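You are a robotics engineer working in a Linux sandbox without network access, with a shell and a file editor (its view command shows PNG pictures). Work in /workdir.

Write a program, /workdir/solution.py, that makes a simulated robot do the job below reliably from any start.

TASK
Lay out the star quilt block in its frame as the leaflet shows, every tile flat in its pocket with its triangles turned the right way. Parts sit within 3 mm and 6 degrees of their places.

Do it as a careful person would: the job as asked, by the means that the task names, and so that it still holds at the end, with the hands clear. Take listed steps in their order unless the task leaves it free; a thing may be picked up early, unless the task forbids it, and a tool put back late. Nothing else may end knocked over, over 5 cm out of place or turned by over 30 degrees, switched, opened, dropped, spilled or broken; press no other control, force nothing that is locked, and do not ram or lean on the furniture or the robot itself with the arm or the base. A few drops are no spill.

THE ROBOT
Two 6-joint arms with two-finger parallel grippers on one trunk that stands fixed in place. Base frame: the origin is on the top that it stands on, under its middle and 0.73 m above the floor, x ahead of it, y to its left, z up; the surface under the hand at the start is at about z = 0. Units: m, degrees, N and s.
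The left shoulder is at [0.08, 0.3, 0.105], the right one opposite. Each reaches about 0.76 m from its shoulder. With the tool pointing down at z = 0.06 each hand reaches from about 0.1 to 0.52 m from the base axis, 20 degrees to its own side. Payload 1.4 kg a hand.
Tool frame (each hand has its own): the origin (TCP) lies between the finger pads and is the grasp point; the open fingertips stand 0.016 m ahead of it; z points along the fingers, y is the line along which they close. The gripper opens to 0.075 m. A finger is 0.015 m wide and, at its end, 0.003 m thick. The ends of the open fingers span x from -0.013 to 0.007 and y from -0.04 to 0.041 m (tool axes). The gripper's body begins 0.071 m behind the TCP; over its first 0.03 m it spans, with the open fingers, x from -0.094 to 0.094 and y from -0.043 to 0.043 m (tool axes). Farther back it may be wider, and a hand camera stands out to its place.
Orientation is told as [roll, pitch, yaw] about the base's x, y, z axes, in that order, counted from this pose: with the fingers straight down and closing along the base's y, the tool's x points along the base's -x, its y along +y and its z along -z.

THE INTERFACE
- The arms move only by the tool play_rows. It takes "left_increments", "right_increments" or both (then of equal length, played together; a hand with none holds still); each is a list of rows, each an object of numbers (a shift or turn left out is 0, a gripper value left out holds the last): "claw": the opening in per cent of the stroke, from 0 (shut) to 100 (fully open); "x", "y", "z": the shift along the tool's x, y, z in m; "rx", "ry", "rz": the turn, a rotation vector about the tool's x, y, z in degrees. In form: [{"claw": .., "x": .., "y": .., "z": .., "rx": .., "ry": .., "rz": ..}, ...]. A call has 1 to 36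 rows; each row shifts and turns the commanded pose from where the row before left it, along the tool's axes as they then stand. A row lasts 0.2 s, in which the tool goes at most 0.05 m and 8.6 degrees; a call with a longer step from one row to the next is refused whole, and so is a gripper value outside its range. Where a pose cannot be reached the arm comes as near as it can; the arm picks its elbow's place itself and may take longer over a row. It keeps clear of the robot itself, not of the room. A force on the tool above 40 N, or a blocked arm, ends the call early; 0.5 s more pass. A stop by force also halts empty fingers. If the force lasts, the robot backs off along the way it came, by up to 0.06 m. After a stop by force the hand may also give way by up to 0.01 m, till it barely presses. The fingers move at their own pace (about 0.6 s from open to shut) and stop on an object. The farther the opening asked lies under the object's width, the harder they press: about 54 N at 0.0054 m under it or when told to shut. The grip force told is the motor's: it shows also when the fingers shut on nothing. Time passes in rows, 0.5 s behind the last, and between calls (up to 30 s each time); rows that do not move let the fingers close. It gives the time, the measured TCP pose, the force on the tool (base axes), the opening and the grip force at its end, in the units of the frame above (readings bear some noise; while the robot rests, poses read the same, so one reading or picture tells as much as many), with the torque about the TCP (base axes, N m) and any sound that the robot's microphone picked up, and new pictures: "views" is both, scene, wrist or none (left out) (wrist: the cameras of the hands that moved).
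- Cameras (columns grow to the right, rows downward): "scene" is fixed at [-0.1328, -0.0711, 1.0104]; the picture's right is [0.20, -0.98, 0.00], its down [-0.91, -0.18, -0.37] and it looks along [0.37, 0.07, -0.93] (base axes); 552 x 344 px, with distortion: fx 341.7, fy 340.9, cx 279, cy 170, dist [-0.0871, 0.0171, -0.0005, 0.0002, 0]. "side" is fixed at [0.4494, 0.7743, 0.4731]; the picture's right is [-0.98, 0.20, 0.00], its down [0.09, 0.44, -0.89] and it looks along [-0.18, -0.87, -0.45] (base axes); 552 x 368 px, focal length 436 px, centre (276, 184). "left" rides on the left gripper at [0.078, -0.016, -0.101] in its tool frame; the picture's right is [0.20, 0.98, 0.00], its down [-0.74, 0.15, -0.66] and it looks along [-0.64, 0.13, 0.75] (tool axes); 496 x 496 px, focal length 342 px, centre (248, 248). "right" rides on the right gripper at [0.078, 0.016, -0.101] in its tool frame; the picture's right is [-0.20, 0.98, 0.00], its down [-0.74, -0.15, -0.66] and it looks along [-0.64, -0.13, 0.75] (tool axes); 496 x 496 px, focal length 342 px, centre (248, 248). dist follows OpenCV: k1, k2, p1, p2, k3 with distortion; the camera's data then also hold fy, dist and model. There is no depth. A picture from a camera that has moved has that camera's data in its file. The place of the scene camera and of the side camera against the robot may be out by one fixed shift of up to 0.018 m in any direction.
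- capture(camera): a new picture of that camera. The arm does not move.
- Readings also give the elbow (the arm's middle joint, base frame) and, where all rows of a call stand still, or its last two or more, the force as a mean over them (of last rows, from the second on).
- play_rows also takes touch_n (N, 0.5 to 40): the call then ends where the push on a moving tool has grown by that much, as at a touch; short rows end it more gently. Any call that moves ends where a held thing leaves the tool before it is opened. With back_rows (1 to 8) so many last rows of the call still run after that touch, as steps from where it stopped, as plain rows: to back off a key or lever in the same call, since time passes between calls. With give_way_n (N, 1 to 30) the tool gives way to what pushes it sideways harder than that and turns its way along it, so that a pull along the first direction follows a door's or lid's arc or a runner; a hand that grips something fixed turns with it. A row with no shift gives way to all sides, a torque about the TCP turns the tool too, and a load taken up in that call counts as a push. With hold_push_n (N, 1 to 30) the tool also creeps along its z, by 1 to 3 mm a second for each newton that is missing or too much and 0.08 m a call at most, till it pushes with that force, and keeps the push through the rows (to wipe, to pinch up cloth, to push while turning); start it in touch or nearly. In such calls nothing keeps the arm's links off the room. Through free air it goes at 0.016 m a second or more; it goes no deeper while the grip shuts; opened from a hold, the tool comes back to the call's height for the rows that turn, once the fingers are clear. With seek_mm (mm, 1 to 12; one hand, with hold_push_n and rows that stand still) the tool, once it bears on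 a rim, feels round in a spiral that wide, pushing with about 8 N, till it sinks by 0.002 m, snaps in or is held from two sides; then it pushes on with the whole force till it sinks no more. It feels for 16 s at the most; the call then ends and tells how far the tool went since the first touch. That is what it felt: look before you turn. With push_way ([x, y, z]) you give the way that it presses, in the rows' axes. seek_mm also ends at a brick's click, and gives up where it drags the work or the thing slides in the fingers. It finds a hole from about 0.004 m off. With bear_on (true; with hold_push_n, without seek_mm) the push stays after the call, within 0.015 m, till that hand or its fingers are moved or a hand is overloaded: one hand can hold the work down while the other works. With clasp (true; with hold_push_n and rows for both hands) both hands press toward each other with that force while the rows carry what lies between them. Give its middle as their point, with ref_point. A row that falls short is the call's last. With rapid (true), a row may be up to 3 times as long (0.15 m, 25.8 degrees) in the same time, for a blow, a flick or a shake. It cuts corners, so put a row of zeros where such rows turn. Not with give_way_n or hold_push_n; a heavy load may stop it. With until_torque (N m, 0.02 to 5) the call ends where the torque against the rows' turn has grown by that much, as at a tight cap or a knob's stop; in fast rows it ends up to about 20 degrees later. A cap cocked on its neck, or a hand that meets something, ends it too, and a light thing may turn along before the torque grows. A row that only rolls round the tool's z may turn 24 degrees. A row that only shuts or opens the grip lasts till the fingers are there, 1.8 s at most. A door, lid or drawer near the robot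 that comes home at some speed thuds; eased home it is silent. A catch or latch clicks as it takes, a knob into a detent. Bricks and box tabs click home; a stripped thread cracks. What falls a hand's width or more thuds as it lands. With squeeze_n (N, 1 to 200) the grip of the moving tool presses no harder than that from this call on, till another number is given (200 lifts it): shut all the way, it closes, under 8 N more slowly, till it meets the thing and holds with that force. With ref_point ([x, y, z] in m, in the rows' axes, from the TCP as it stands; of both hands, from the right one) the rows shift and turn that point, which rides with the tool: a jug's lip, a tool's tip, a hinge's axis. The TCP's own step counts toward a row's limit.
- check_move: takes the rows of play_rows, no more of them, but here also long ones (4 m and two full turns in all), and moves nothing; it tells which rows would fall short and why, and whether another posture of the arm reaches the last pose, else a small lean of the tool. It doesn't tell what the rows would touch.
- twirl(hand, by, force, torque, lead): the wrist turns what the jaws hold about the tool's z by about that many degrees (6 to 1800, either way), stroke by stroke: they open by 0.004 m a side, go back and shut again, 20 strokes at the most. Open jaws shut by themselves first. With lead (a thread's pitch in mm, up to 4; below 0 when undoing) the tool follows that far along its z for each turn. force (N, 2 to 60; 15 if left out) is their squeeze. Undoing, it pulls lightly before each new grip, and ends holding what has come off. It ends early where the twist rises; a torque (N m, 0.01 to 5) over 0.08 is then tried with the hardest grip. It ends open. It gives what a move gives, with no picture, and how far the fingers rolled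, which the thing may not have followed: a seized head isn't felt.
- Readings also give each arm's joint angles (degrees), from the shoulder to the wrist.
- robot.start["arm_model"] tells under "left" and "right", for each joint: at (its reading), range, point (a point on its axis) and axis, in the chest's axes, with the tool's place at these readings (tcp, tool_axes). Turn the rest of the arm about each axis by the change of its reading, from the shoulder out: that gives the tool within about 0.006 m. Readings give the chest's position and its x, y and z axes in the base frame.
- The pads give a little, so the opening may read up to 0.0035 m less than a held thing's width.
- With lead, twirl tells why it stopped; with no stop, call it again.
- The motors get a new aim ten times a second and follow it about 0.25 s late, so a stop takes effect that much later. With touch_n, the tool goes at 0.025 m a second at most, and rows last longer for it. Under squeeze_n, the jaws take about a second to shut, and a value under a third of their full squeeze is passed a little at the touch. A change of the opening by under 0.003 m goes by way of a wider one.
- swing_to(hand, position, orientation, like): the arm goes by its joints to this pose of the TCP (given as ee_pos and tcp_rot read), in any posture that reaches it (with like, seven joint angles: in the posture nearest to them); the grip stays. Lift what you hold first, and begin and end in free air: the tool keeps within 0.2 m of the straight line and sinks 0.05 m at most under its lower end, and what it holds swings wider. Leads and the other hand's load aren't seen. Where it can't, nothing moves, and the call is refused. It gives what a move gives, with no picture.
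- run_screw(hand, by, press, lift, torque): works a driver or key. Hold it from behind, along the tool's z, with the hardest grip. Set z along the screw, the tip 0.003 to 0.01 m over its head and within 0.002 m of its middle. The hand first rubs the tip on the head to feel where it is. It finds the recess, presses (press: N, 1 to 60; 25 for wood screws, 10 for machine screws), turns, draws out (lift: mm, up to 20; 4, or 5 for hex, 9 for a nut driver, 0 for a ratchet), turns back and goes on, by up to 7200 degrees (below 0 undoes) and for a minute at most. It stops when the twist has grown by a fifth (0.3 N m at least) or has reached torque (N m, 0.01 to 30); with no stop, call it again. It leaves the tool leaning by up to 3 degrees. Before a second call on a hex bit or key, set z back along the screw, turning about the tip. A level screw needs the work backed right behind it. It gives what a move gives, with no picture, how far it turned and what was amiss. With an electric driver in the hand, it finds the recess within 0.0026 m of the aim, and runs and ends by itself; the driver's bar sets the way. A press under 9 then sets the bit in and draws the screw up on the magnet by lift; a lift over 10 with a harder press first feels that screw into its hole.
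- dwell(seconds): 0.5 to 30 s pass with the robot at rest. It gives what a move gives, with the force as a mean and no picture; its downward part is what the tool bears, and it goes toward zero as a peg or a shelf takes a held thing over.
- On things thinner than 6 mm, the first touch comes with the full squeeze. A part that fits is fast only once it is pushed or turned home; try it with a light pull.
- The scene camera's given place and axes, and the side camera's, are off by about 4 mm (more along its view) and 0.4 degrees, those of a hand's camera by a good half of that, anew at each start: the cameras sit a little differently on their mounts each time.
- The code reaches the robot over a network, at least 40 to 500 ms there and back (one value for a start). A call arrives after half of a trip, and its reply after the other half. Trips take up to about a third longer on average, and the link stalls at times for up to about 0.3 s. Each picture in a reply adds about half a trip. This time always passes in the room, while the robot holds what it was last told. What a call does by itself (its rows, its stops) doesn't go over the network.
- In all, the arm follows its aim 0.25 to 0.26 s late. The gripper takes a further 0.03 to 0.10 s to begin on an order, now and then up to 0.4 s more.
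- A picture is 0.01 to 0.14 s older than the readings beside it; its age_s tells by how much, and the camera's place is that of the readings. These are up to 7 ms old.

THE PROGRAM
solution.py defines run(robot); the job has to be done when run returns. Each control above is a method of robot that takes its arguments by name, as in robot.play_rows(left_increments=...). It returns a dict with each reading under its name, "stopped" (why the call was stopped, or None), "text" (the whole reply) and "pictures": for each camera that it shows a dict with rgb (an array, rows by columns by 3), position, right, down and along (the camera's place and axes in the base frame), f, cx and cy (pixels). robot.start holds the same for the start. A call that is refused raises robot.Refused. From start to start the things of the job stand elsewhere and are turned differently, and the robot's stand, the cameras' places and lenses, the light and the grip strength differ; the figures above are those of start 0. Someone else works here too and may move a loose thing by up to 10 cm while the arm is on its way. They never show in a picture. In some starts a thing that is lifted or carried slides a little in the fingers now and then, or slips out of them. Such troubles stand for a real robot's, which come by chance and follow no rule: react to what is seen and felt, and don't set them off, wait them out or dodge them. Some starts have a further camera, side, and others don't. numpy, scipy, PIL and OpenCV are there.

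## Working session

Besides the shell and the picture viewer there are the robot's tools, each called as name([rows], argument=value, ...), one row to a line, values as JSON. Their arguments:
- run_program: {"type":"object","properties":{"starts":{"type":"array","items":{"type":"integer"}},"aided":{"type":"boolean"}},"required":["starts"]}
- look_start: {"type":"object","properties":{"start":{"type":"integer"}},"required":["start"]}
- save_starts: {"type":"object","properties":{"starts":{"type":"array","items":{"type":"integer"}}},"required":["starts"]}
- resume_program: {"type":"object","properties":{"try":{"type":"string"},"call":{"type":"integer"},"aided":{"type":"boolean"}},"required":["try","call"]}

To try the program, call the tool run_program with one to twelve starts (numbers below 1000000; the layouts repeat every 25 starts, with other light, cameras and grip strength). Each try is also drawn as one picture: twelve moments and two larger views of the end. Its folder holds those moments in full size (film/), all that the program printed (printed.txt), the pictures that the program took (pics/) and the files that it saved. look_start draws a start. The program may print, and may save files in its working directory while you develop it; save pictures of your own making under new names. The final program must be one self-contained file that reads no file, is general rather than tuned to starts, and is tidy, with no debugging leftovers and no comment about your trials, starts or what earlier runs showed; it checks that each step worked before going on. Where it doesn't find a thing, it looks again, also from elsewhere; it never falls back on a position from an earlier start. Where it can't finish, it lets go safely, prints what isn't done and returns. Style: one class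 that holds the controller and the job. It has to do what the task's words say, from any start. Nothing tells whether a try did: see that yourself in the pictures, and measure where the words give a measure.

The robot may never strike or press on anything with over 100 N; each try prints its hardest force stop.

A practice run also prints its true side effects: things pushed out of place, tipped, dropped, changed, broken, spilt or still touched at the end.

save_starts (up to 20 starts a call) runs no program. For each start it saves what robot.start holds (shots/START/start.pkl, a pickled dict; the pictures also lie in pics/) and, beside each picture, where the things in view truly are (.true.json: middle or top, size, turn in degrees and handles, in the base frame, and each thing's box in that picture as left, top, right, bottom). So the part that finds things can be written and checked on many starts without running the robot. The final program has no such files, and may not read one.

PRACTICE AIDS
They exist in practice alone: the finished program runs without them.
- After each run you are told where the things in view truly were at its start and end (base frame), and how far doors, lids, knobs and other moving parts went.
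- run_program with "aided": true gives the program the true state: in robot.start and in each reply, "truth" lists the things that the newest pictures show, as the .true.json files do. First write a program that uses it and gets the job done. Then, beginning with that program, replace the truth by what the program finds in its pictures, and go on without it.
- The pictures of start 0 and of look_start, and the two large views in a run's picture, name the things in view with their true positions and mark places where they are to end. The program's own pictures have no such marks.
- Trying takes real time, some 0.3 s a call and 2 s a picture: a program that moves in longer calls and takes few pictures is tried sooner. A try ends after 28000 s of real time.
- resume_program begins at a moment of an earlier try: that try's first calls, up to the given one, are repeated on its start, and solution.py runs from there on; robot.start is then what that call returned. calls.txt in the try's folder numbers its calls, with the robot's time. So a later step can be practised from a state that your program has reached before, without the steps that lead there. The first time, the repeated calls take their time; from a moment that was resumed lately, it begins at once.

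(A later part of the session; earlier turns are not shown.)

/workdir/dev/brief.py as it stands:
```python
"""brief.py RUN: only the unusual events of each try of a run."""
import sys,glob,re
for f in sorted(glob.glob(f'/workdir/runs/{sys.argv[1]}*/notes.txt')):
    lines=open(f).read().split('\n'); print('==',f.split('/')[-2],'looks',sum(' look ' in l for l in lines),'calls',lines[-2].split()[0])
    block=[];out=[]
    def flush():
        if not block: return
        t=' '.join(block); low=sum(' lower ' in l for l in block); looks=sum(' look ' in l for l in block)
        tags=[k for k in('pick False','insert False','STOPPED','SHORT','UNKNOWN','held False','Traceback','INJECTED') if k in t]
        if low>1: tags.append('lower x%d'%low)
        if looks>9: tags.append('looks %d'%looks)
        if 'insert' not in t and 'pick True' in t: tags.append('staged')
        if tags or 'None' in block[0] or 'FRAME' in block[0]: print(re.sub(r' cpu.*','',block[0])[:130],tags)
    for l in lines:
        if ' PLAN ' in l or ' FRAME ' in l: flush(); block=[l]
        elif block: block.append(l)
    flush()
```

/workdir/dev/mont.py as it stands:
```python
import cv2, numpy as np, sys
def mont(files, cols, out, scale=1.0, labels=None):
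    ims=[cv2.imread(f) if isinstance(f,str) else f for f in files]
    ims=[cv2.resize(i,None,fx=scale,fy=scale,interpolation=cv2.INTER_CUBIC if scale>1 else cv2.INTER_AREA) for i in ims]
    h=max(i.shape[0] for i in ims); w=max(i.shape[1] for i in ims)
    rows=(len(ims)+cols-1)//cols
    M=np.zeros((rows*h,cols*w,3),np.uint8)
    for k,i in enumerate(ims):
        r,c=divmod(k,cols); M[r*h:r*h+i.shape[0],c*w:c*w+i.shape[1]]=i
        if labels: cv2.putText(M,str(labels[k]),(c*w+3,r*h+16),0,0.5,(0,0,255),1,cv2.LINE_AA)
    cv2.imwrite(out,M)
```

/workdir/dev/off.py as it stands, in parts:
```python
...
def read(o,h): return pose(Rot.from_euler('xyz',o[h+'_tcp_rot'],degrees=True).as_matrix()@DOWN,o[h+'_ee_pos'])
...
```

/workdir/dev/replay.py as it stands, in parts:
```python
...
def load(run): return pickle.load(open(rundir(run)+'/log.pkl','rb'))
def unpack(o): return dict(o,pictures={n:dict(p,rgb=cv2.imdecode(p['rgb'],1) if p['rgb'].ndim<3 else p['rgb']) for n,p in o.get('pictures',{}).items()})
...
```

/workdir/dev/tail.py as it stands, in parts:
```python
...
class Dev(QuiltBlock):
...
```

run_program(starts=[10,11,12,14,16,18,19,21], aided=true)

```text
start 10: the program ran to its end; ended at 9036 s after 8301 calls; force stops 1, the hardest at 41 N; side effects: none; picture: runs/015_start10/film.png
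truly, at the start (base frame, m): blue pinwheel tile middle [0.222, -0.268, 0.021], turned -5.0 degrees; blue pinwheel tile middle [0.326, -0.363, 0.021], turned -109.0 degrees; blue pinwheel tile middle [0.346, -0.454, 0.019], turned -35.0 degrees; blue pinwheel tile middle [0.382, 0.068, 0.021], turned -91.0 degrees; gold point tile middle [0.149, 0.098, 0.015], turned 96.0 degrees; gold point tile middle [0.403, -0.355, 0.021], turned 120.0 degrees; gold point tile middle [0.128, 0.012, 0.01], turned 29.0 degrees; gold point tile middle [0.293, -0.282, 0.021], turned 133.0 degrees; gold point tile middle [0.222, -0.465, 0.016], turned 87.0 degrees; gold point tile middle [0.223, -0.385, 0.021], turned -176.0 degrees; gold point tile middle [0.288, 0.219, 0.021], turned 56.0 degrees; gold point tile middle [0.247, 0.074, 0.021], turned -173.0 degrees; green square tile middle [0.382, 0.142, 0.021], turned -91.0 degrees; green square tile middle [0.382, -0.268, 0.021], turned 177.0 degrees; green square tile middle [0.302, 0.142, 0.021], turned -178.0 degrees; green square tile middle [0.212, 0.174, 0.021], turned -10.0 degrees
truly, at the end (base frame, m): blue pinwheel tile middle [0.328, -0.126, 0.029], turned 0.0 degrees; blue pinwheel tile middle [0.328, -0.075, 0.029], turned 89.0 degrees; blue pinwheel tile middle [0.277, -0.127, 0.029], turned -90.0 degrees; blue pinwheel tile middle [0.275, -0.074, 0.029], turned 180.0 degrees; gold point tile middle [0.329, -0.022, 0.029], turned 90.0 degrees; gold point tile middle [0.231, 0.067, 0.021], turned 0.0 degrees; gold point tile middle [0.381, -0.073, 0.029], turned -90.0 degrees; gold point tile middle [0.224, -0.074, 0.029], turned 180.0 degrees; gold point tile middle [0.382, -0.128, 0.029], turned 0.0 degrees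; gold point tile middle [0.329, -0.18, 0.029], turned -180.0 degrees; gold point tile middle [0.276, -0.021, 0.029], turned 0.0 degrees; gold point tile middle [0.223, -0.126, 0.029], turned 90.0 degrees; green square tile middle [0.382, 0.142, 0.021], turned -91.0 degrees; green square tile middle [0.382, -0.268, 0.021], turned 177.0 degrees; green square tile middle [0.302, 0.142, 0.021], turned -178.0 degrees; green square tile middle [0.212, 0.174, 0.021], turned -10.0 degrees
Not done: the gold tile in row 3, column 4.
Not done: the green tile in row 1, column 1.
Not done: the green tile in row 1, column 4.
Not done: the green tile in row 4, column 1.
Not done: the green tile in row 4, column 4.

start 11: the program ran to its end; ended at 884 s after 721 calls; force stops 0; side effects: none; picture: runs/015_start11/film.png
truly, at the start (base frame, m): blue pinwheel tile middle [0.222, -0.268, 0.021], turned -5.0 degrees; blue pinwheel tile middle [0.302, -0.342, 0.021], turned -180.0 degrees; blue pinwheel tile middle [0.279, -0.421, 0.021], turned -28.0 degrees; blue pinwheel tile middle [0.382, 0.068, 0.021], turned -91.0 degrees; gold point tile middle [0.123, 0.145, 0.01], turned -74.0 degrees; gold point tile middle [0.398, -0.384, 0.021], turned 65.0 degrees; gold point tile middle [0.136, 0.015, 0.01], turned 149.0 degrees; gold point tile middle [0.302, -0.268, 0.021], turned 2.0 degrees; gold point tile middle [0.25, -0.494, 0.01], turned 78.0 degrees; gold point tile middle [0.211, -0.331, 0.021], turned -11.0 degrees; gold point tile middle [0.302, 0.216, 0.021], turned 4.0 degrees; gold point tile middle [0.302, 0.068, 0.021], turned -89.0 degrees; green square tile middle [0.365, 0.155, 0.021], turned -92.0 degrees; green square tile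 middle [0.367, -0.281, 0.021], turned 175.0 degrees; green square tile middle [0.271, 0.14, 0.021], turned 4.0 degrees; green square tile middle [0.225, 0.237, 0.021], turned 124.0 degrees
truly, at the end (base frame, m): blue pinwheel tile middle [0.21, -0.246, 0.021], turned -150.0 degrees; blue pinwheel tile middle [0.328, -0.074, 0.029], turned 91.0 degrees; blue pinwheel tile middle [0.275, -0.126, 0.029], turned -89.0 degrees; blue pinwheel tile middle [0.275, -0.075, 0.029], turned -179.0 degrees; gold point tile middle [0.222, -0.074, 0.029], turned -179.0 degrees; gold point tile middle [0.277, -0.18, 0.029], turned -89.0 degrees; gold point tile middle [0.223, -0.128, 0.029], turned 91.0 degrees; gold point tile middle [0.38, -0.125, 0.029], turned 1.0 degrees; gold point tile middle [0.33, -0.179, 0.029], turned -179.0 degrees; gold point tile middle [0.327, -0.021, 0.029], turned 91.0 degrees; gold point tile middle [0.275, -0.021, 0.029], turned 1.0 degrees; gold point tile middle [0.38, -0.073, 0.029], turned -89.0 degrees; green square tile middle [0.38, -0.02, 0.029], turned 0.0 degrees; green square tile middle [0.223, -0.18, 0.029], turned -179.0 degrees; green square tile middle [0.381, -0.179, 0.029], turned -89.0 degrees; green square tile middle [0.221, -0.022, 0.029], turned 91.0 degrees
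Not done: the blue tile in row 2, column 3.

start 12: the program ran to its end; ended at 894 s after 756 calls; force stops 0; side effects: none; picture: runs/015_start12/film.png
truly, at the start (base frame, m): blue pinwheel tile middle [0.24, -0.255, 0.021], turned 102.0 degrees; blue pinwheel tile middle [0.284, -0.33, 0.021], turned 0.0 degrees; blue pinwheel tile middle [0.312, -0.477, 0.01], turned -149.0 degrees; blue pinwheel tile middle [0.398, 0.053, 0.021], turned 81.0 degrees; gold point tile middle [0.178, 0.157, 0.021], turned 89.0 degrees; gold point tile middle [0.383, -0.385, 0.021], turned 43.0 degrees; gold point tile middle [0.137, 0.001, 0.01], turned 68.0 degrees; gold point tile middle [0.307, -0.258, 0.021], turned 81.0 degrees; gold point tile middle [0.171, -0.46, 0.017], turned 127.0 degrees; gold point tile middle [0.216, -0.37, 0.021], turned 79.0 degrees; gold point tile middle [0.285, 0.229, 0.021], turned -40.0 degrees; gold point tile middle [0.259, 0.06, 0.021], turned -136.0 degrees; green square tile middle [0.364, 0.158, 0.021], turned 82.0 degrees; green square tile middle [0.397, -0.29, 0.021], turned 91.0 degrees; green square tile middle [0.302, 0.142, 0.021], turned -178.0 degrees; green square tile middle [0.203, 0.237, 0.021], turned -74.0 degrees
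truly, at the end (base frame, m): blue pinwheel tile middle [0.331, -0.073, 0.029], turned 90.0 degrees; blue pinwheel tile middle [0.33, -0.126, 0.029], turned 0.0 degrees; blue pinwheel tile middle [0.278, -0.126, 0.029], turned -90.0 degrees; blue pinwheel tile middle [0.278, -0.074, 0.029], turned 180.0 degrees; gold point tile middle [0.225, -0.126, 0.029], turned 89.0 degrees; gold point tile middle [0.279, -0.02, 0.029], turned 0.0 degrees; gold point tile middle [0.331, -0.021, 0.029], turned 90.0 degrees; gold point tile middle [0.278, -0.179, 0.029], turned -90.0 degrees; gold point tile middle [0.384, -0.074, 0.029], turned -90.0 degrees; gold point tile middle [0.383, -0.127, 0.029], turned 0.0 degrees; gold point tile middle [0.349, 0.02, 0.034], turned 96.0 degrees; gold point tile middle [0.224, -0.073, 0.029], turned 180.0 degrees; green square tile middle [0.383, -0.021, 0.029], turned 89.0 degrees; green square tile middle [0.382, -0.179, 0.029], turned -179.0 degrees; green square tile middle [0.225, -0.178, 0.029], turned 90.0 degrees; green square tile middle [0.225, -0.02, 0.029], turned 180.0 degrees
Not done: the gold tile in row 2, column 4.

start 14: the program ran to its end; ended at 1492 s after 1092 calls; force stops 19, the hardest at 44 N; side effects: none; picture: runs/015_start14/film.png
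truly, at the start (base frame, m): blue pinwheel tile middle [0.225, -0.354, 0.021], turned -73.0 degrees; blue pinwheel tile middle [0.331, -0.469, 0.021], turned -106.0 degrees; blue pinwheel tile middle [0.319, -0.559, 0.017], turned -151.0 degrees; blue pinwheel tile middle [0.382, -0.032, 0.021], turned -91.0 degrees; gold point tile middle [0.222, 0.042, 0.021], turned 0.0 degrees; gold point tile middle [0.41, -0.483, 0.021], turned 159.0 degrees; gold point tile middle [0.222, -0.032, 0.021], turned -93.0 degrees; gold point tile middle [0.302, -0.368, 0.021], turned 2.0 degrees; gold point tile middle [0.237, -0.564, 0.017], turned 155.0 degrees; gold point tile middle [0.139, -0.423, 0.01], turned 0.0 degrees; gold point tile middle [0.334, 0.114, 0.021], turned 99.0 degrees; gold point tile middle [0.302, -0.032, 0.021], turned -89.0 degrees; green square tile middle [0.427, 0.065, 0.021], turned 75.0 degrees; green square tile middle [0.382, -0.368, 0.021], turned 177.0 degrees; green square tile middle [0.302, 0.042, 0.021], turned -178.0 degrees; green square tile middle [0.222, 0.116, 0.021], turned -177.0 degrees
truly, at the end (base frame, m): blue pinwheel tile middle [0.359, -0.222, 0.029], turned -1.0 degrees; blue pinwheel tile middle [0.36, -0.17, 0.029], turned 89.0 degrees; blue pinwheel tile middle [0.305, -0.221, 0.029], turned -91.0 degrees; blue pinwheel tile middle [0.306, -0.169, 0.029], turned 179.0 degrees; gold point tile middle [0.36, -0.117, 0.029], turned 89.0 degrees; gold point tile middle [0.306, -0.116, 0.029], turned -1.0 degrees; gold point tile middle [0.254, -0.169, 0.029], turned 179.0 degrees; gold point tile middle [0.306, -0.274, 0.029], turned -91.0 degrees; gold point tile middle [0.412, -0.171, 0.029], turned -91.0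 degrees; gold point tile middle [0.254, -0.221, 0.029], turned 89.0 degrees; gold point tile middle [0.411, -0.222, 0.029], turned -1.0 degrees; gold point tile middle [0.358, -0.275, 0.029], turned 179.0 degrees; green square tile middle [0.255, -0.115, 0.029], turned 179.0 degrees; green square tile middle [0.412, -0.117, 0.029], turned 179.0 degrees; green square tile middle [0.252, -0.274, 0.029], turned 179.0 degrees; green square tile middle [0.41, -0.276, 0.029], turned 89.0 degrees
The star block is laid out.

start 16: the program ran to its end; ended at 940 s after 820 calls; force stops 0; side effects: none; picture: runs/015_start16/film.png
truly, at the start (base frame, m): blue pinwheel tile middle [0.146, -0.177, 0.016], turned -113.0 degrees; blue pinwheel tile middle [0.334, -0.259, 0.021], turned -78.0 degrees; blue pinwheel tile middle [0.326, -0.337, 0.021], turned 116.0 degrees; blue pinwheel tile middle [0.373, 0.162, 0.021], turned 52.0 degrees; gold point tile middle [0.184, 0.271, 0.021], turned 82.0 degrees; gold point tile middle [0.427, -0.271, 0.021], turned 161.0 degrees; gold point tile middle [0.143, 0.189, 0.015], turned 150.0 degrees; gold point tile middle [0.302, -0.168, 0.021], turned 2.0 degrees; gold point tile middle [0.225, -0.377, 0.01], turned -4.0 degrees; gold point tile middle [0.222, -0.242, 0.021], turned -176.0 degrees; gold point tile middle [0.302, 0.316, 0.021], turned 4.0 degrees; gold point tile middle [0.302, 0.168, 0.021], turned -89.0 degrees; green square tile middle [0.376, 0.3, 0.021], turned -155.0 degrees; green square tile middle [0.382, -0.168, 0.021], turned 177.0 degrees; green square tile middle [0.302, 0.242, 0.021], turned -178.0 degrees; green square tile middle [0.206, 0.339, 0.021], turned 76.0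 degrees
truly, at the end (base frame, m): blue pinwheel tile middle [0.327, -0.027, 0.029], turned 0.0 degrees; blue pinwheel tile middle [0.328, 0.027, 0.029], turned 90.0 degrees; blue pinwheel tile middle [0.276, -0.027, 0.029], turned -90.0 degrees; blue pinwheel tile middle [0.276, 0.027, 0.029], turned 180.0 degrees; gold point tile middle [0.328, 0.079, 0.029], turned 90.0 degrees; gold point tile middle [0.381, -0.026, 0.029], turned 0.0 degrees; gold point tile middle [0.223, 0.026, 0.029], turned 180.0 degrees; gold point tile middle [0.283, -0.134, 0.033], turned 84.0 degrees; gold point tile middle [0.224, -0.025, 0.029], turned 90.0 degrees; gold point tile middle [0.276, -0.079, 0.029], turned -90.0 degrees; gold point tile middle [0.275, 0.079, 0.029], turned 0.0 degrees; gold point tile middle [0.381, 0.027, 0.029], turned -90.0 degrees; green square tile middle [0.224, 0.08, 0.029], turned 90.0 degrees; green square tile middle [0.381, -0.078, 0.029], turned -180.0 degrees; green square tile middle [0.223, -0.078, 0.029], turned -91.0 degrees; green square tile middle [0.382, 0.079, 0.029], turned -90.0 degrees
Not done: the gold tile in row 2, column 4.

start 18: the program ran to its end; ended at 1344 s after 967 calls; force stops 6, the hardest at 42 N; side effects: none; picture: runs/015_start18/film.png
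truly, at the start (base frame, m): blue pinwheel tile middle [0.184, -0.357, 0.021], turned 48.0 degrees; blue pinwheel tile middle [0.325, -0.445, 0.021], turned -154.0 degrees; blue pinwheel tile middle [0.324, -0.557, 0.018], turned 45.0 degrees; blue pinwheel tile middle [0.382, -0.032, 0.021], turned -91.0 degrees; gold point tile middle [0.186, 0.021, 0.021], turned -180.0 degrees; gold point tile middle [0.415, -0.531, 0.021], turned 52.0 degrees; gold point tile middle [0.138, -0.055, 0.01], turned 108.0 degrees; gold point tile middle [0.302, -0.368, 0.021], turned 2.0 degrees; gold point tile middle [0.206, -0.596, 0.01], turned 67.0 degrees; gold point tile middle [0.148, -0.452, 0.015], turned 85.0 degrees; gold point tile middle [0.294, 0.129, 0.021], turned -98.0 degrees; gold point tile middle [0.302, -0.032, 0.021], turned -89.0 degrees; green square tile middle [0.397, 0.027, 0.021], turned -7.0 degrees; green square tile middle [0.382, -0.368, 0.021], turned 177.0 degrees; green square tile middle [0.302, 0.042, 0.021], turned -178.0 degrees; green square tile middle [0.148, 0.086, 0.016], turned -105.0 degrees
truly, at the end (base frame, m): blue pinwheel tile middle [0.265, -0.119, 0.029], turned -169.0 degrees; blue pinwheel tile middle [0.275, -0.17, 0.029], turned -79.0 degrees; blue pinwheel tile middle [0.317, -0.108, 0.029], turned 102.0 degrees; blue pinwheel tile middle [0.326, -0.159, 0.029], turned 11.0 degrees; gold point tile middle [0.224, -0.179, 0.029], turned 101.0 degrees; gold point tile middle [0.306, -0.057, 0.029], turned 101.0 degrees; gold point tile middle [0.379, -0.149, 0.029], turned 11.0 degrees; gold point tile middle [0.285, -0.222, 0.029], turned -79.0 degrees; gold point tile middle [0.214, -0.129, 0.029], turned -169.0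 degrees; gold point tile middle [0.368, -0.098, 0.029], turned -79.0 degrees; gold point tile middle [0.338, -0.212, 0.029], turned -169.0 degrees; gold point tile middle [0.255, -0.067, 0.029], turned 11.0 degrees; green square tile middle [0.357, -0.045, 0.029], turned 11.0 degrees; green square tile middle [0.442, -0.119, 0.031], turned 0.0 degrees; green square tile middle [0.202, -0.077, 0.029], turned 101.0 degrees; green square tile middle [0.234, -0.232, 0.029], turned -78.0 degrees
Not done: the green tile in row 1, column 4.

start 19: the program ran to its end; ended at 1083 s after 859 calls; force stops 0; side effects: none; picture: runs/015_start19/film.png
truly, at the start (base frame, m): blue pinwheel tile middle [0.145, -0.035, 0.01], turned 87.0 degrees; blue pinwheel tile middle [0.302, -0.142, 0.021], turned -180.0 degrees; blue pinwheel tile middle [0.351, -0.21, 0.021], turned 113.0 degrees; blue pinwheel tile middle [0.382, 0.268, 0.021], turned -91.0 degrees; gold point tile middle [0.192, 0.338, 0.021], turned 133.0 degrees; gold point tile middle [0.382, -0.142, 0.021], turned 4.0 degrees; gold point tile middle [0.233, 0.27, 0.021], turned -92.0 degrees; gold point tile middle [0.309, -0.061, 0.021], turned 114.0 degrees; gold point tile middle [0.193, -0.293, 0.01], turned -96.0 degrees; gold point tile middle [0.135, -0.188, 0.01], turned -126.0 degrees; gold point tile middle [0.314, 0.41, 0.021], turned -53.0 degrees; gold point tile middle [0.302, 0.268, 0.021], turned -89.0 degrees; green square tile middle [0.381, 0.361, 0.021], turned 91.0 degrees; green square tile middle [0.382, -0.068, 0.021], turned 177.0 degrees; green square tile middle [0.302, 0.342, 0.021], turned -178.0 degrees; green square tile middle [0.131, 0.431, 0.01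], turned -21.0 degrees
truly, at the end (base frame, m): blue pinwheel tile middle [0.328, 0.127, 0.029], turned 90.0 degrees; blue pinwheel tile middle [0.275, 0.074, 0.029], turned -90.0 degrees; blue pinwheel tile middle [0.328, 0.074, 0.029], turned 0.0 degrees; blue pinwheel tile middle [0.276, 0.125, 0.029], turned 180.0 degrees; gold point tile middle [0.224, 0.073, 0.029], turned 90.0 degrees; gold point tile middle [0.281, 0.021, 0.033], turned 92.0 degrees; gold point tile middle [0.382, 0.072, 0.029], turned 0.0 degrees; gold point tile middle [0.328, 0.021, 0.029], turned 180.0 degrees; gold point tile middle [0.382, 0.126, 0.029], turned -90.0 degrees; gold point tile middle [0.277, 0.179, 0.029], turned 0.0 degrees; gold point tile middle [0.328, 0.178, 0.029], turned 90.0 degrees; gold point tile middle [0.224, 0.127, 0.029], turned 180.0 degrees; green square tile middle [0.382, 0.179, 0.029], turned 90.0 degrees; green square tile middle [0.223, 0.02, 0.029], turned -180.0 degrees; green square tile middle [0.223, 0.178, 0.029], turned 0.0 degrees; green square tile middle [0.382, 0.02, 0.029], turned -90.0 degrees
Not done: the gold tile in row 3, column 4.

start 21: the program ran to its end; ended at 708 s after 618 calls; force stops 0; side effects: none; picture: runs/015_start21/film.png
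truly, at the start (base frame, m): blue pinwheel tile middle [0.199, -0.367, 0.021], turned 120.0 degrees; blue pinwheel tile middle [0.302, -0.442, 0.021], turned -180.0 degrees; blue pinwheel tile middle [0.327, -0.523, 0.021], turned -17.0 degrees; blue pinwheel tile middle [0.382, -0.032, 0.021], turned -91.0 degrees; gold point tile middle [0.222, 0.042, 0.021], turned 0.0 degrees; gold point tile middle [0.399, -0.473, 0.021], turned -134.0 degrees; gold point tile middle [0.147, -0.009, 0.016], turned -147.0 degrees; gold point tile middle [0.302, -0.368, 0.021], turned 2.0 degrees; gold point tile middle [0.209, -0.583, 0.01], turned -57.0 degrees; gold point tile middle [0.138, -0.498, 0.01], turned 94.0 degrees; gold point tile middle [0.302, 0.116, 0.021], turned 4.0 degrees; gold point tile middle [0.302, -0.032, 0.021], turned -89.0 degrees; green square tile middle [0.399, 0.071, 0.021], turned -66.0 degrees; green square tile middle [0.382, -0.368, 0.021], turned 177.0 degrees; green square tile middle [0.311, 0.035, 0.021], turned 119.0 degrees; green square tile middle [0.147, 0.094, 0.016], turned -35.0 degrees
truly, at the end (base frame, m): blue pinwheel tile middle [0.278, -0.176, 0.029], turned 180.0 degrees; blue pinwheel tile middle [0.277, -0.228, 0.029], turned -91.0 degrees; blue pinwheel tile middle [0.329, -0.228, 0.029], turned 0.0 degrees; blue pinwheel tile middle [0.329, -0.174, 0.029], turned 90.0 degrees; gold point tile middle [0.329, -0.123, 0.029], turned 90.0 degrees; gold point tile middle [0.275, -0.28, 0.029], turned -90.0 degrees; gold point tile middle [0.328, -0.281, 0.029], turned 180.0 degrees; gold point tile middle [0.224, -0.226, 0.029], turned 90.0 degrees; gold point tile middle [0.381, -0.229, 0.029], turned 0.0 degrees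; gold point tile middle [0.223, -0.175, 0.029], turned 180.0 degrees; gold point tile middle [0.382, -0.175, 0.029], turned -90.0 degrees; gold point tile middle [0.278, -0.122, 0.029], turned 0.0 degrees; green square tile middle [0.224, -0.121, 0.029], turned 180.0 degrees; green square tile middle [0.381, -0.28, 0.029], turned -180.0 degrees; green square tile middle [0.383, -0.123, 0.029], turned -90.0 degrees; green square tile middle [0.224, -0.28, 0.029], turned -90.0 degrees
The star block is laid out.
```

```bash
cd /workdir/dev
cat > ends.py <<'E'
"""ends.py RUN: tiles not seated at the end, and where each injected drop landed (aided runs)."""
from replay import *
for d in sorted(glob.glob(f'/workdir/runs/{sys.argv[1]}*/log.pkl')):
    L=pickle.load(open(d,'rb')); print('==',d.split('/')[-2],len(L))
    tr=[o['truth'] for n,k,o in L if n=='capture' and 'truth' in o]
    seen=set()
    for i,(n,k,o) in enumerate(L):
        if n!='capture': continue
        for t in o['truth']:
            if t['tilt']>22 or (0.0305<t['centre'][2] and t['tilt']>6):
                key=(t['name'],round(t['centre'][0],2),round(t['centre'][1],2),round(t['tilt']/8))
                if key not in seen: seen.add(key); print('  ',i+1,t['name'][:5],t['centre'],'yaw',t['yaw'],'tilt',t['tilt'])
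E
python - <<'E'
from replay import *
L=load('015_start11'); print([o for n,k,o in L if n=='capture'][-1]['truth'][0])
E
python ends.py 015 | cut -c1-100 | awk '/==/{n=0} {n++; if(n<14) print}'
```

```text
{'name': 'blue pinwheel tile', 'centre': [0.21, -0.246, 0.021], 'size': [0.044, 0.044, 0.02], 'yaw': -150.0, 'tilt': 180, 'foot_top_z': [0.011, 0.031]}
== 015_start10 8302
   100 blue  [0.275, -0.234, 0.031] yaw 4.0 tilt 24
   224 gold  [0.275, -0.171, 0.041] yaw -89.0 tilt 90
   323 gold  [0.274, -0.176, 0.044] yaw 15.0 tilt 93
   345 gold  [0.274, -0.18, 0.044] yaw 65.0 tilt 103
   483 gold  [0.367, -0.064, 0.044] yaw -101.0 tilt 43
   512 gold  [0.247, -0.157, 0.047] yaw -1.0 tilt 29
   518 gold  [0.367, -0.064, 0.044] yaw -101.0 tilt 44
   524 gold  [0.225, -0.155, 0.041] yaw -86.0 tilt 38
   530 gold  [0.223, -0.161, 0.034] yaw -90.0 tilt 15
   556 gold  [0.364, -0.061, 0.044] yaw -95.0 tilt 25
== 015_start11 722
   77 blue  [0.301, -0.234, 0.039] yaw -70.0 tilt 8
   94 blue  [0.21, -0.246, 0.021] yaw -150.0 tilt 180
   355 gold  [0.294, -0.216, 0.035] yaw -141.0 tilt 14
== 015_start12 757
   45 blue  [0.328, -0.165, 0.033] yaw -2.0 tilt 12
   162 gold  [0.275, -0.186, 0.034] yaw -100.0 tilt 12
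   177 gold  [0.283, 0.024, 0.031] yaw -145.0 tilt 22
   190 gold  [0.204, 0.024, 0.032] yaw 149.0 tilt 24
   204 gold  [0.295, 0.035, 0.049] yaw -3.0 tilt 22
   213 gold  [0.209, 0.027, 0.031] yaw 145.0 tilt 21
   213 gold  [0.309, 0.045, 0.042] yaw -5.0 tilt 56
   231 gold  [0.334, 0.039, 0.033] yaw 33.0 tilt 90
   259 gold  [0.284, 0.025, 0.031] yaw -143.0 tilt 22
   286 gold  [0.234, -0.057, 0.042] yaw -176.0 tilt 20
   741 gold  [0.349, 0.02, 0.034] yaw 96.0 tilt 49
== 015_start14 1093
   76 blue  [0.303, -0.253, 0.044] yaw -105.0 tilt 30
   94 blue  [0.325, -0.196, 0.053] yaw 92.0 tilt 72
   94 blue  [0.326, -0.252, 0.045] yaw -107.0 tilt 31
   100 blue  [0.328, -0.256, 0.045] yaw -116.0 tilt 31
   318 blue  [0.23, -0.417, 0.032] yaw -90.0 tilt 39
   341 blue  [0.248, -0.369, 0.032] yaw -167.0 tilt 39
   363 blue  [0.295, -0.323, 0.029] yaw -88.0 tilt 26
== 015_start16 821
   213 gold  [0.283, -0.134, 0.033] yaw -97.0 tilt 90
== 015_start18 968
   261 gold  [0.375, -0.18, 0.042] yaw 82.0 tilt 33
   367 gold  [0.337, -0.262, 0.043] yaw -171.0 tilt 30
   394 gold  [0.33, -0.28, 0.058] yaw -179.0 tilt 25
   394 gold  [0.337, -0.264, 0.042] yaw -169.0 tilt 27
   398 gold  [0.339, -0.266, 0.042] yaw -167.0 tilt 25
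   408 gold  [0.312, -0.348, 0.058] yaw 180.0 tilt 42
   408 gold  [0.339, -0.268, 0.041] yaw -167.0 tilt 28
   440 gold  [0.341, -0.257, 0.044] yaw -160.0 tilt 38
   446 gold  [0.359, -0.245, 0.049] yaw -178.0 tilt 80
   452 gold  [0.361, -0.228, 0.052] yaw -179.0 tilt 77
   457 blue  [0.329, -0.189, 0.033] yaw 5.0 tilt 11
   457 gold  [0.36, -0.215, 0.055] yaw -178.0 tilt 75
== 015_start19 860
   185 gold  [0.236, 0.147, 0.043] yaw -164.0 tilt 21
   335 gold  [0.283, 0.016, 0.04] yaw 62.0 tilt 34
   476 gold  [0.288, 0.024, 0.041] yaw 110.0 tilt 44
   485 gold  [0.29, 0.026, 0.041] yaw 105.0 tilt 30
   717 gold  [0.281, 0.024, 0.038] yaw 99.0 tilt 22
   858 gold  [0.281, 0.021, 0.033] yaw 92.0 tilt 10
== 015_start21 619
   204 gold  [0.234, -0.228, 0.039] yaw 83.0 tilt 34
   214 gold  [0.263, -0.124, 0.044] yaw -125.0 tilt 30
   217 gold  [0.271, -0.126, 0.039] yaw -130.0 tilt 34
   255 gold  [0.274, -0.12, 0.033] yaw -8.0 tilt 10
```

```bash
cd /workdir/dev && python brief.py 015_start10 | cut -c1-170 | head -24; python brief.py 015_start14 | cut -c1-170 | head -40
```

```text
== 015_start10 looks 1590 calls 8300
26 FRAME (301.6 -103.5 0.0 y-1.6 t0.0) fix [-2.  -3.1 -0. ] [4, 7, 4] []
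51 PLAN blue right (342.8 -461.1 19.0 y143.4 t0.1) rough grasp 3 (0, 0, 0) -> (2, 2) ['pick False']
83 PLAN blue right (219.6 -271.2 19.0 y173.6 t0.1) rough grasp 2 (0, 0, 0) -> (1, 2) ['insert False', 'INJECTED']
187 PLAN gold right (205.8 -474.5 16.9 y-94.2 t15.1)  grasp 1 (0, 0, 0) -> (1, 3) ['insert False', 'INJECTED']
202 PLAN gold right (145.9 95.2 19.0 y-82.7 t0.1) rough grasp 2 (0, 0, 0) -> (1, 0) ['pick False']
205 PLAN gold right (249.4 72.3 24.7 y4.8 t0.0)  grasp 0 (0, 0, 0) -> (2, 3) ['insert False', 'INJECTED']
251 PLAN gold right (201.3 -387.8 19.1 y2.3 t0.0)  grasp 3 (0, 0, 0) -> (1, 3) ['insert False', 'INJECTED']
262 PLAN gold right (125.2 8.3 19.0 y-148.0 t0.0) rough grasp 3 (-10, 0, 0) -> (0, 1) ['insert False', 'INJECTED']
333 PLAN gold right (363.2 -69.8 19.0 y0.0 t0.0) rough grasp 0 (-10, 0, 0) -> (0, 1) ['pick False']
339 PLAN gold right (269.1 -201.1 19.0 y0.0 t0.0) rough grasp 3 (0, 0, 0) -> (2, 3) ['pick False']
345 PLAN gold right (255.6 -163.1 19.0 y0.0 t0.0) rough grasp 3 (0, 0, 0) -> (2, 3) ['pick False']
351 PLAN gold right (255.6 -163.1 19.0 y0.0 t0.0) rough grasp 1 (0, 0, 0) -> (226.1 63.6 21.0 y-91.6 t0.0) ['pick False']
357 PLAN gold right (255.6 -163.1 19.0 y0.0 t0.0) rough grasp 3 (0, 0, 0) -> (2, 3) ['pick False']
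363 PLAN gold right (363.2 -69.8 19.0 y0.0 t0.0) rough grasp 0 (-10, 0, 0) -> (0, 1) ['pick False']
369 PLAN blue left (363.2 -69.8 19.0 y0.0 t0.0) rough grasp 0 (-20, 0, 0) -> (226.1 63.6 21.0 y-1.6 t0.0) ['pick False']
374 PLAN blue right (324.7 -77.9 29.4 y-91.1 t0.0)  grasp 2 (0, 0, 0) -> (1, 1) ['pick False']
379 PLAN gold right (326.5 -25.3 27.7 y-91.7 t0.0)  grasp 1 (0, 0, 0) -> (1, 0) ['pick False']
382 PLAN gold right (372.1 -60.3 18.1 y104.5 t0.0)  grasp 0 (0, 0, 0) -> (0, 1) ['pick False']
385 PLAN gold right (341.6 -37.1 28.6 y105.9 t0.0)  grasp 0 (-10, 0, 0) -> (1, 3) ['pick False']
388 PLAN blue right (341.6 -37.1 28.6 y105.9 t0.0)  grasp 2 (10, 0, 0) -> (226.1 63.6 21.0 y-1.6 t0.0) ['pick False']
391 PLAN blue right (343.9 -55.3 48.2 y105.7 t0.0)  grasp 0 (0, 0, 0) -> (226.1 63.6 21.0 y-1.6 t0.0) ['staged']
414 PLAN gold left (255.6 -163.1 19.0 y0.0 t0.0) rough grasp 3 (-20, 0, 0) -> (0, 1) ['pick False']
423 PLAN gold right (255.6 -163.1 19.0 y0.0 t0.0) rough grasp 1 (0, 0, 0) -> (3, 2) ['pick False']
== 015_start14 looks 265 calls 1091
26 FRAME (302.9 -194.4 0.0 y2.8 t0.0) fix [-4.2  4.7 -0. ] [4, 8, 4] []
26 PLAN blue right (226.0 -347.2 19.0 y104.3 t0.1) rough grasp 3 (0, 0, 0) -> (1, 2) ['insert False', 'INJECTED']
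39 PLAN blue right (332.2 -463.2 19.0 y71.1 t0.1) rough grasp 0 (0, 0, 0) -> (1, 1) ['insert False', 'INJECTED']
56 PLAN blue right (321.7 -558.0 19.0 y32.1 t0.0) rough grasp 0 (0, 0, 0) -> (2, 1) ['pick False']
59 PLAN blue right (322.6 -552.5 25.4 y31.8 t14.2)  grasp 3 (-10, 0, 0) -> (2, 2) ['insert False', 'INJECTED']
112 PLAN blue right (347.4 -259.3 28.9 y100.4 t0.0)  grasp 3 (0, 0, 0) -> (2, 2) ['pick False']
115 PLAN blue right (317.2 -289.5 36.1 y155.6 t0.0)  grasp 3 (0, 0, 0) -> (2, 2) ['insert False', 'STOPPED', 'INJECTED', 'lower x4', 'looks 27']
289 PLAN blue right (347.4 -259.3 28.9 y100.4 t0.0)  grasp 0 (-10, 0, 0) -> (230.9 -363.0 21.0 y-87.2 t0.0) ['pick False']
293 PLAN blue right (324.7 -252.4 34.8 y62.5 t0.0)  grasp 3 (0, 0, 0) -> (232.9 -403.0 21.0 y92.8 t0.0) ['STOPPED', 'staged']
318 PLAN blue right (325.1 -251.7 35.6 y62.9 t0.0)  grasp 0 (0, 0, 0) -> (2, 2) ['pick False']
321 PLAN blue right (245.9 -372.8 19.1 y2.6 t0.0)  grasp 1 (0, 0, 0) -> (1, 2) ['pick False']
324 PLAN blue right (238.1 -416.9 37.6 y87.2 t12.6)  grasp 2 (0, 0, 0) -> (2, 2) ['pick False']
327 PLAN blue right (245.9 -372.8 19.1 y2.6 t0.0)  grasp 3 (-10, 0, 0) -> (1, 2) ['insert False', 'INJECTED']
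338 PLAN blue right (231.1 -419.9 19.0 y0.0 t0.0) rough grasp 0 (0, 0, 0) -> (2, 2) ['pick False']
341 PLAN blue right (257.5 -345.5 19.0 y0.0 t0.0) rough grasp 0 (0, 0, 0) -> (2, 2) ['pick False']
347 PLAN blue right (236.5 -401.0 21.8 y92.7 t0.0)  grasp 2 (0, 0, 0) -> (2, 2) ['insert False', 'INJECTED']
360 PLAN blue right (257.5 -345.5 19.0 y0.0 t0.0) rough grasp 1 (10, 0, 0) -> (1, 2) ['pick False']
363 PLAN blue right (255.5 -370.3 21.7 y14.2 t0.0)  grasp 0 (0, 0, 0) -> (2, 2) ['insert False', 'lower x5', 'looks 14']
411 PLAN blue right (297.9 -312.4 29.1 y93.6 t24.3)  grasp 2 (0, 0, 0) -> (1, 2) ['insert False', 'INJECTED', 'lower x4', 'looks 11']
453 PLAN blue right (228.8 -366.3 22.0 y2.1 t0.0)  grasp 1 (0, 0, 0) -> (1, 2) ['insert False', 'lower x5', 'looks 13']
503 PLAN blue right (228.7 -365.5 22.4 y-87.0 t0.0)  grasp 1 (0, 0, 0) -> (1, 2) ['insert False', 'lower x5', 'looks 13']
552 PLAN blue right (230.8 -365.5 22.1 y-86.7 t0.0)  grasp 0 (0, 0, 0) -> (2, 2) ['insert False', 'lower x5', 'looks 15']
608 PLAN blue right (366.3 -427.3 24.3 y98.5 t0.0)  grasp 2 (0, 0, 0) -> (2, 2) ['insert False', 'lower x5', 'looks 14']
655 PLAN blue right (128.5 -125.4 10.3 y-176.7 t0.0)  grasp 2 (0, 0, 0) -> (1, 2) ['insert False', 'lower x5', 'looks 17']
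1051 PLAN green right (386.8 -353.5 20.4 y89.4 t0.0)  grasp 3 (-20, 0, 0) -> (0, 0) ['looks 12']Traceback (most recent call last):
  File "/workdir/dev/brief.py", line 15, in <module>
    if ' PLAN ' in l or ' FRAME ' in l: flush(); block=[l]
                                        ~~~~~^^
  File "/workdir/dev/brief.py", line 13, in flush
    if tags or 'None' in block[0] or 'FRAME' in block[0]: print(re.sub(r' cpu.*','',block[0])[:130],tags)
                                                          ~~~~~^^^^^^^^^^^^^^^^^^^^^^^^^^^^^^^^^^^^^^^^^^
BrokenPipeError: [Errno 32] Broken pipe
```

```bash
cd /workdir/dev && python - <<'E'
from replay import *
ims=[];lab=[]
for run,c in (('015_start11',94),('015_start16',213),('015_start10',224),('015_start12',231),('015_start19',858),('015_start14',94)):
    L=load(run) ; o=unpack(L[c-1][2]); p=list(o['pictures'].values())[0]; ims.append(np.ascontiguousarray(cv2.resize(p['rgb'],(496,496))[...,::-1])); lab.append(run[4:]+' %d'%c)
mont(ims,3,'/workdir/view/a.png',1.0,lab)
E
```

```text
(no output)
```

View /workdir/view/a.png

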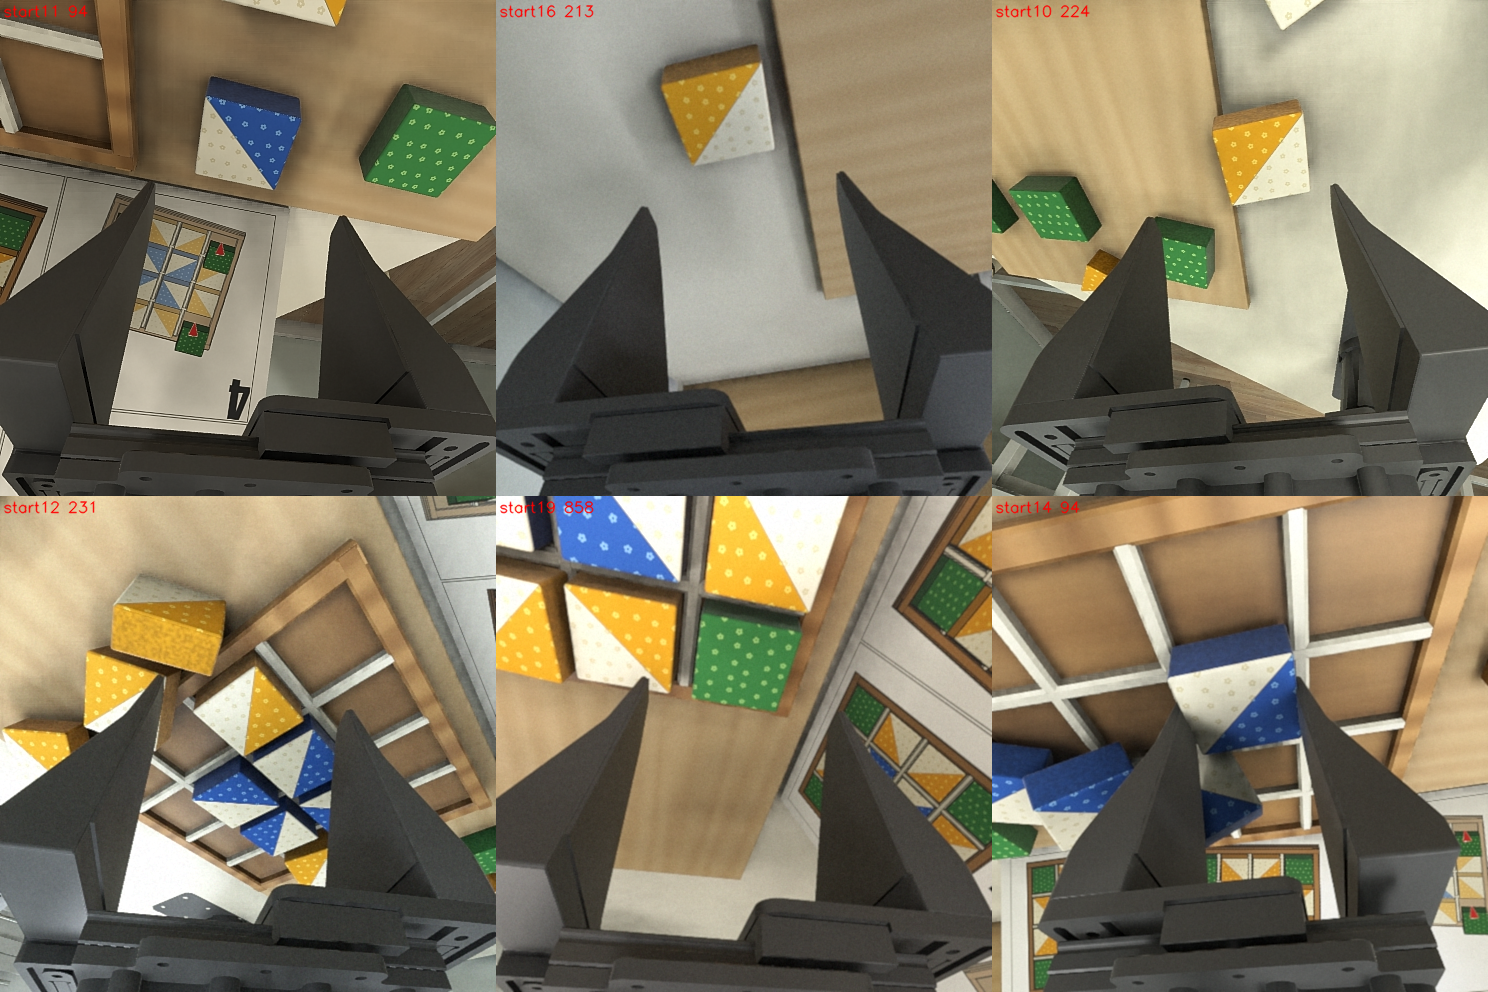

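```bash
cd /workdir/dev && cat > findview.py <<'E'
"""best hand-camera pictures of a true place: findview(run,(x,y,z),first,last)"""
from replay import *
def findview(run,P,first=0,last=10**9,n=2,L=None):
    L=L or load(run); out=[]
    for i,(nm,k,o) in enumerate(L[:last]):
        if nm!='capture' or i<first or k['camera']=='scene': continue
        p=o['pictures'][k['camera']]; d=np.array(P)-p['position']; z=d@p['along']
        u,v=p['f']*(d@p['right'])/z+248,p['f']*(d@p['down'])/z+248
        if z>0 and 50<u<450 and 50<v<(300 if 180<u<320 else 220): out.append((np.linalg.norm(d),i))
    return L,[i for _,i in sorted(out)[:n]]
if __name__=='__main__':
    ims=[];lab=[]
    for run,P,a,b in (('015_start11',(0.21,-0.246,0.021),94,9999),('015_start16',(0.283,-0.134,0.033),213,9999),('015_start10',(0.231,0.067,0.021),900,2500)):
        L,I=findview(run,P,a,b)
        for i in I:
            p=list(unpack(L[i][2])['pictures'].values())[0]; ims.append(np.ascontiguousarray(p['rgb'][...,::-1])); lab.append(run[4:]+' %d'%(i+1))
        print(run,[ (t['centre'],t['tilt']) for t in L[I[0]][2]['truth'] if np.linalg.norm(np.array(t['centre'])-P)<0.02])
    mont(ims,3,'/workdir/view/a.png',1.0,lab)
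E
python findview.py; python brief.py 015_start10 2>/dev/null| cut -c1-170 | tail -4
```

```text
015_start11 [([0.21, -0.246, 0.021], 180)]
015_start16 [([0.283, -0.134, 0.033], 90)]
015_start10 [([0.227, 0.066, 0.021], 0)]
8212 PLAN gold right (226.6 63.0 21.4 y178.3 t0.0)  grasp 2 (0, 0, 0) -> (217.1 -266.2 21.0 y178.4 t0.0) ['staged']
8230 PLAN gold right (215.9 -267.7 20.5 y178.3 t0.0)  grasp 2 (0, 0, 0) -> (226.1 63.6 21.0 y178.4 t0.0) ['staged']
8254 PLAN gold right (225.3 64.0 21.5 y178.6 t0.0)  grasp 2 (0, 0, 0) -> (217.1 -266.2 21.0 y178.4 t0.0) ['staged']
8274 PLAN gold right (215.9 -267.3 20.4 y178.6 t0.0)  grasp 2 (0, 0, 0) -> (226.1 63.6 21.0 y178.4 t0.0) ['staged']
```

View /workdir/view/a.png

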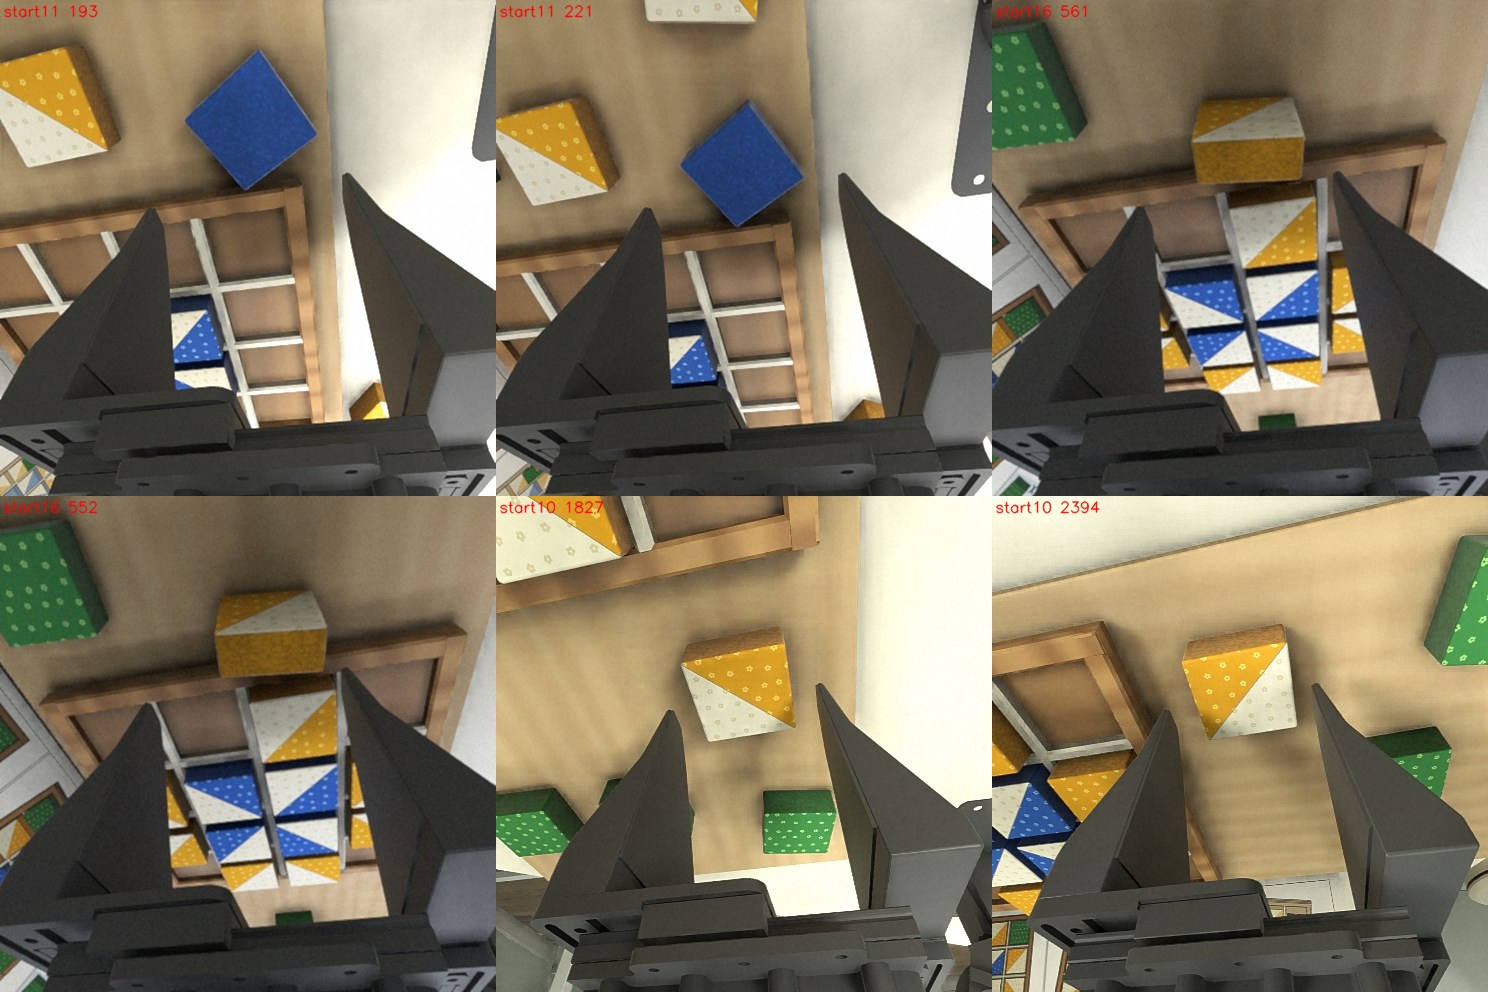

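```bash
cd /workdir/dev && grep -h "STOPPED" ../runs/015*/notes.txt | sed 's/^[0-9]* //; s/row [0-9]*/row/; s/[0-9.]* N/N/' | cut -c1-110 | sort | uniq -c; cat > drops.py <<'E'
from replay import *
import re
FY=pickle.load(open('fy.pkl','rb'))
for d in sorted(glob.glob(f'/workdir/runs/{sys.argv[1]}*/')):
    L=load(d.split('/')[-2]); notes=open(d+'notes.txt').read().split('\n'); out=[]
    for l in notes:
        if 'INJECTED' in l or 'left the tool' in l:
            c=int(l.split()[0])
            before=[o['truth'] for n,k,o in L[:c-1] if n=='capture'][-1]
            after=[o['truth'] for n,k,o in L[c:c+60] if n=='capture']
            known=[t for n,k,o in L[max(0,c-80):c] if n=='capture' for t in o['truth']]
            new=next(([t for t in tr if min(np.linalg.norm(np.array(t['centre'])-b['centre']) for b in known)>0.006] for tr in after[:2] if any(min(np.linalg.norm(np.array(t['centre'])-b['centre']) for b in known)>0.006 for t in tr)),[])
            out.append('%d%s:'%(c,'' if 'INJ' in l else '(real)')+'/'.join('z%d t%d'%(t['centre'][2]*1000,t['tilt']) for t in new))
    print(d.split('/')[-2],', '.join(out))
E
python drops.py 015
```

```text
      1 STOPPED stopped in row (right hand): the arm was blocked; the commanded pose is now the measured one
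     26 STOPPED stopped in row (right hand): the force on the tool passed its limit at N (the readings are from after 
015_start10 95:z31 t24, 202:z36 t1, 221:z41 t90, 262:z21 t0, 277:z49 t0, 478:z44 t43, 568:z36 t1
015_start11 74:z39 t8, 89:z21 t180, 108:, 352:z35 t14, 413:z41 t0, 462:z49 t0, 581:z21 t0
015_start12 42:z33 t12, 159:z34 t12, 172:z31 t22, 187:z32 t24, 199:z49 t22, 281:z42 t20, 300:z49 t0
015_start14 39:z36 t0, 56:z36 t0, 73:z44 t30, 256:z21 t0, 338:z32 t39/z21 t0, 360:z21 t0/z29 t26, 453:z21 t0
015_start16 38:z36 t0, 120:z36 t0, 210:z33 t90, 309:z36 t1, 473:z21 t0
015_start18 258:z42 t33, 350:z21 t0, 364:z43 t30, 816:z31 t120, 833:z36 t0
015_start19 182:z43 t21, 322:z40 t34, 391:z21 t0, 471:z41 t44/z49 t0, 703:z21 t0
015_start21 44:z36 t1, 80:z29 t0, 127:, 144:z36 t0, 190:z49 t0, 201:z39 t34, 250:z33 t10
```

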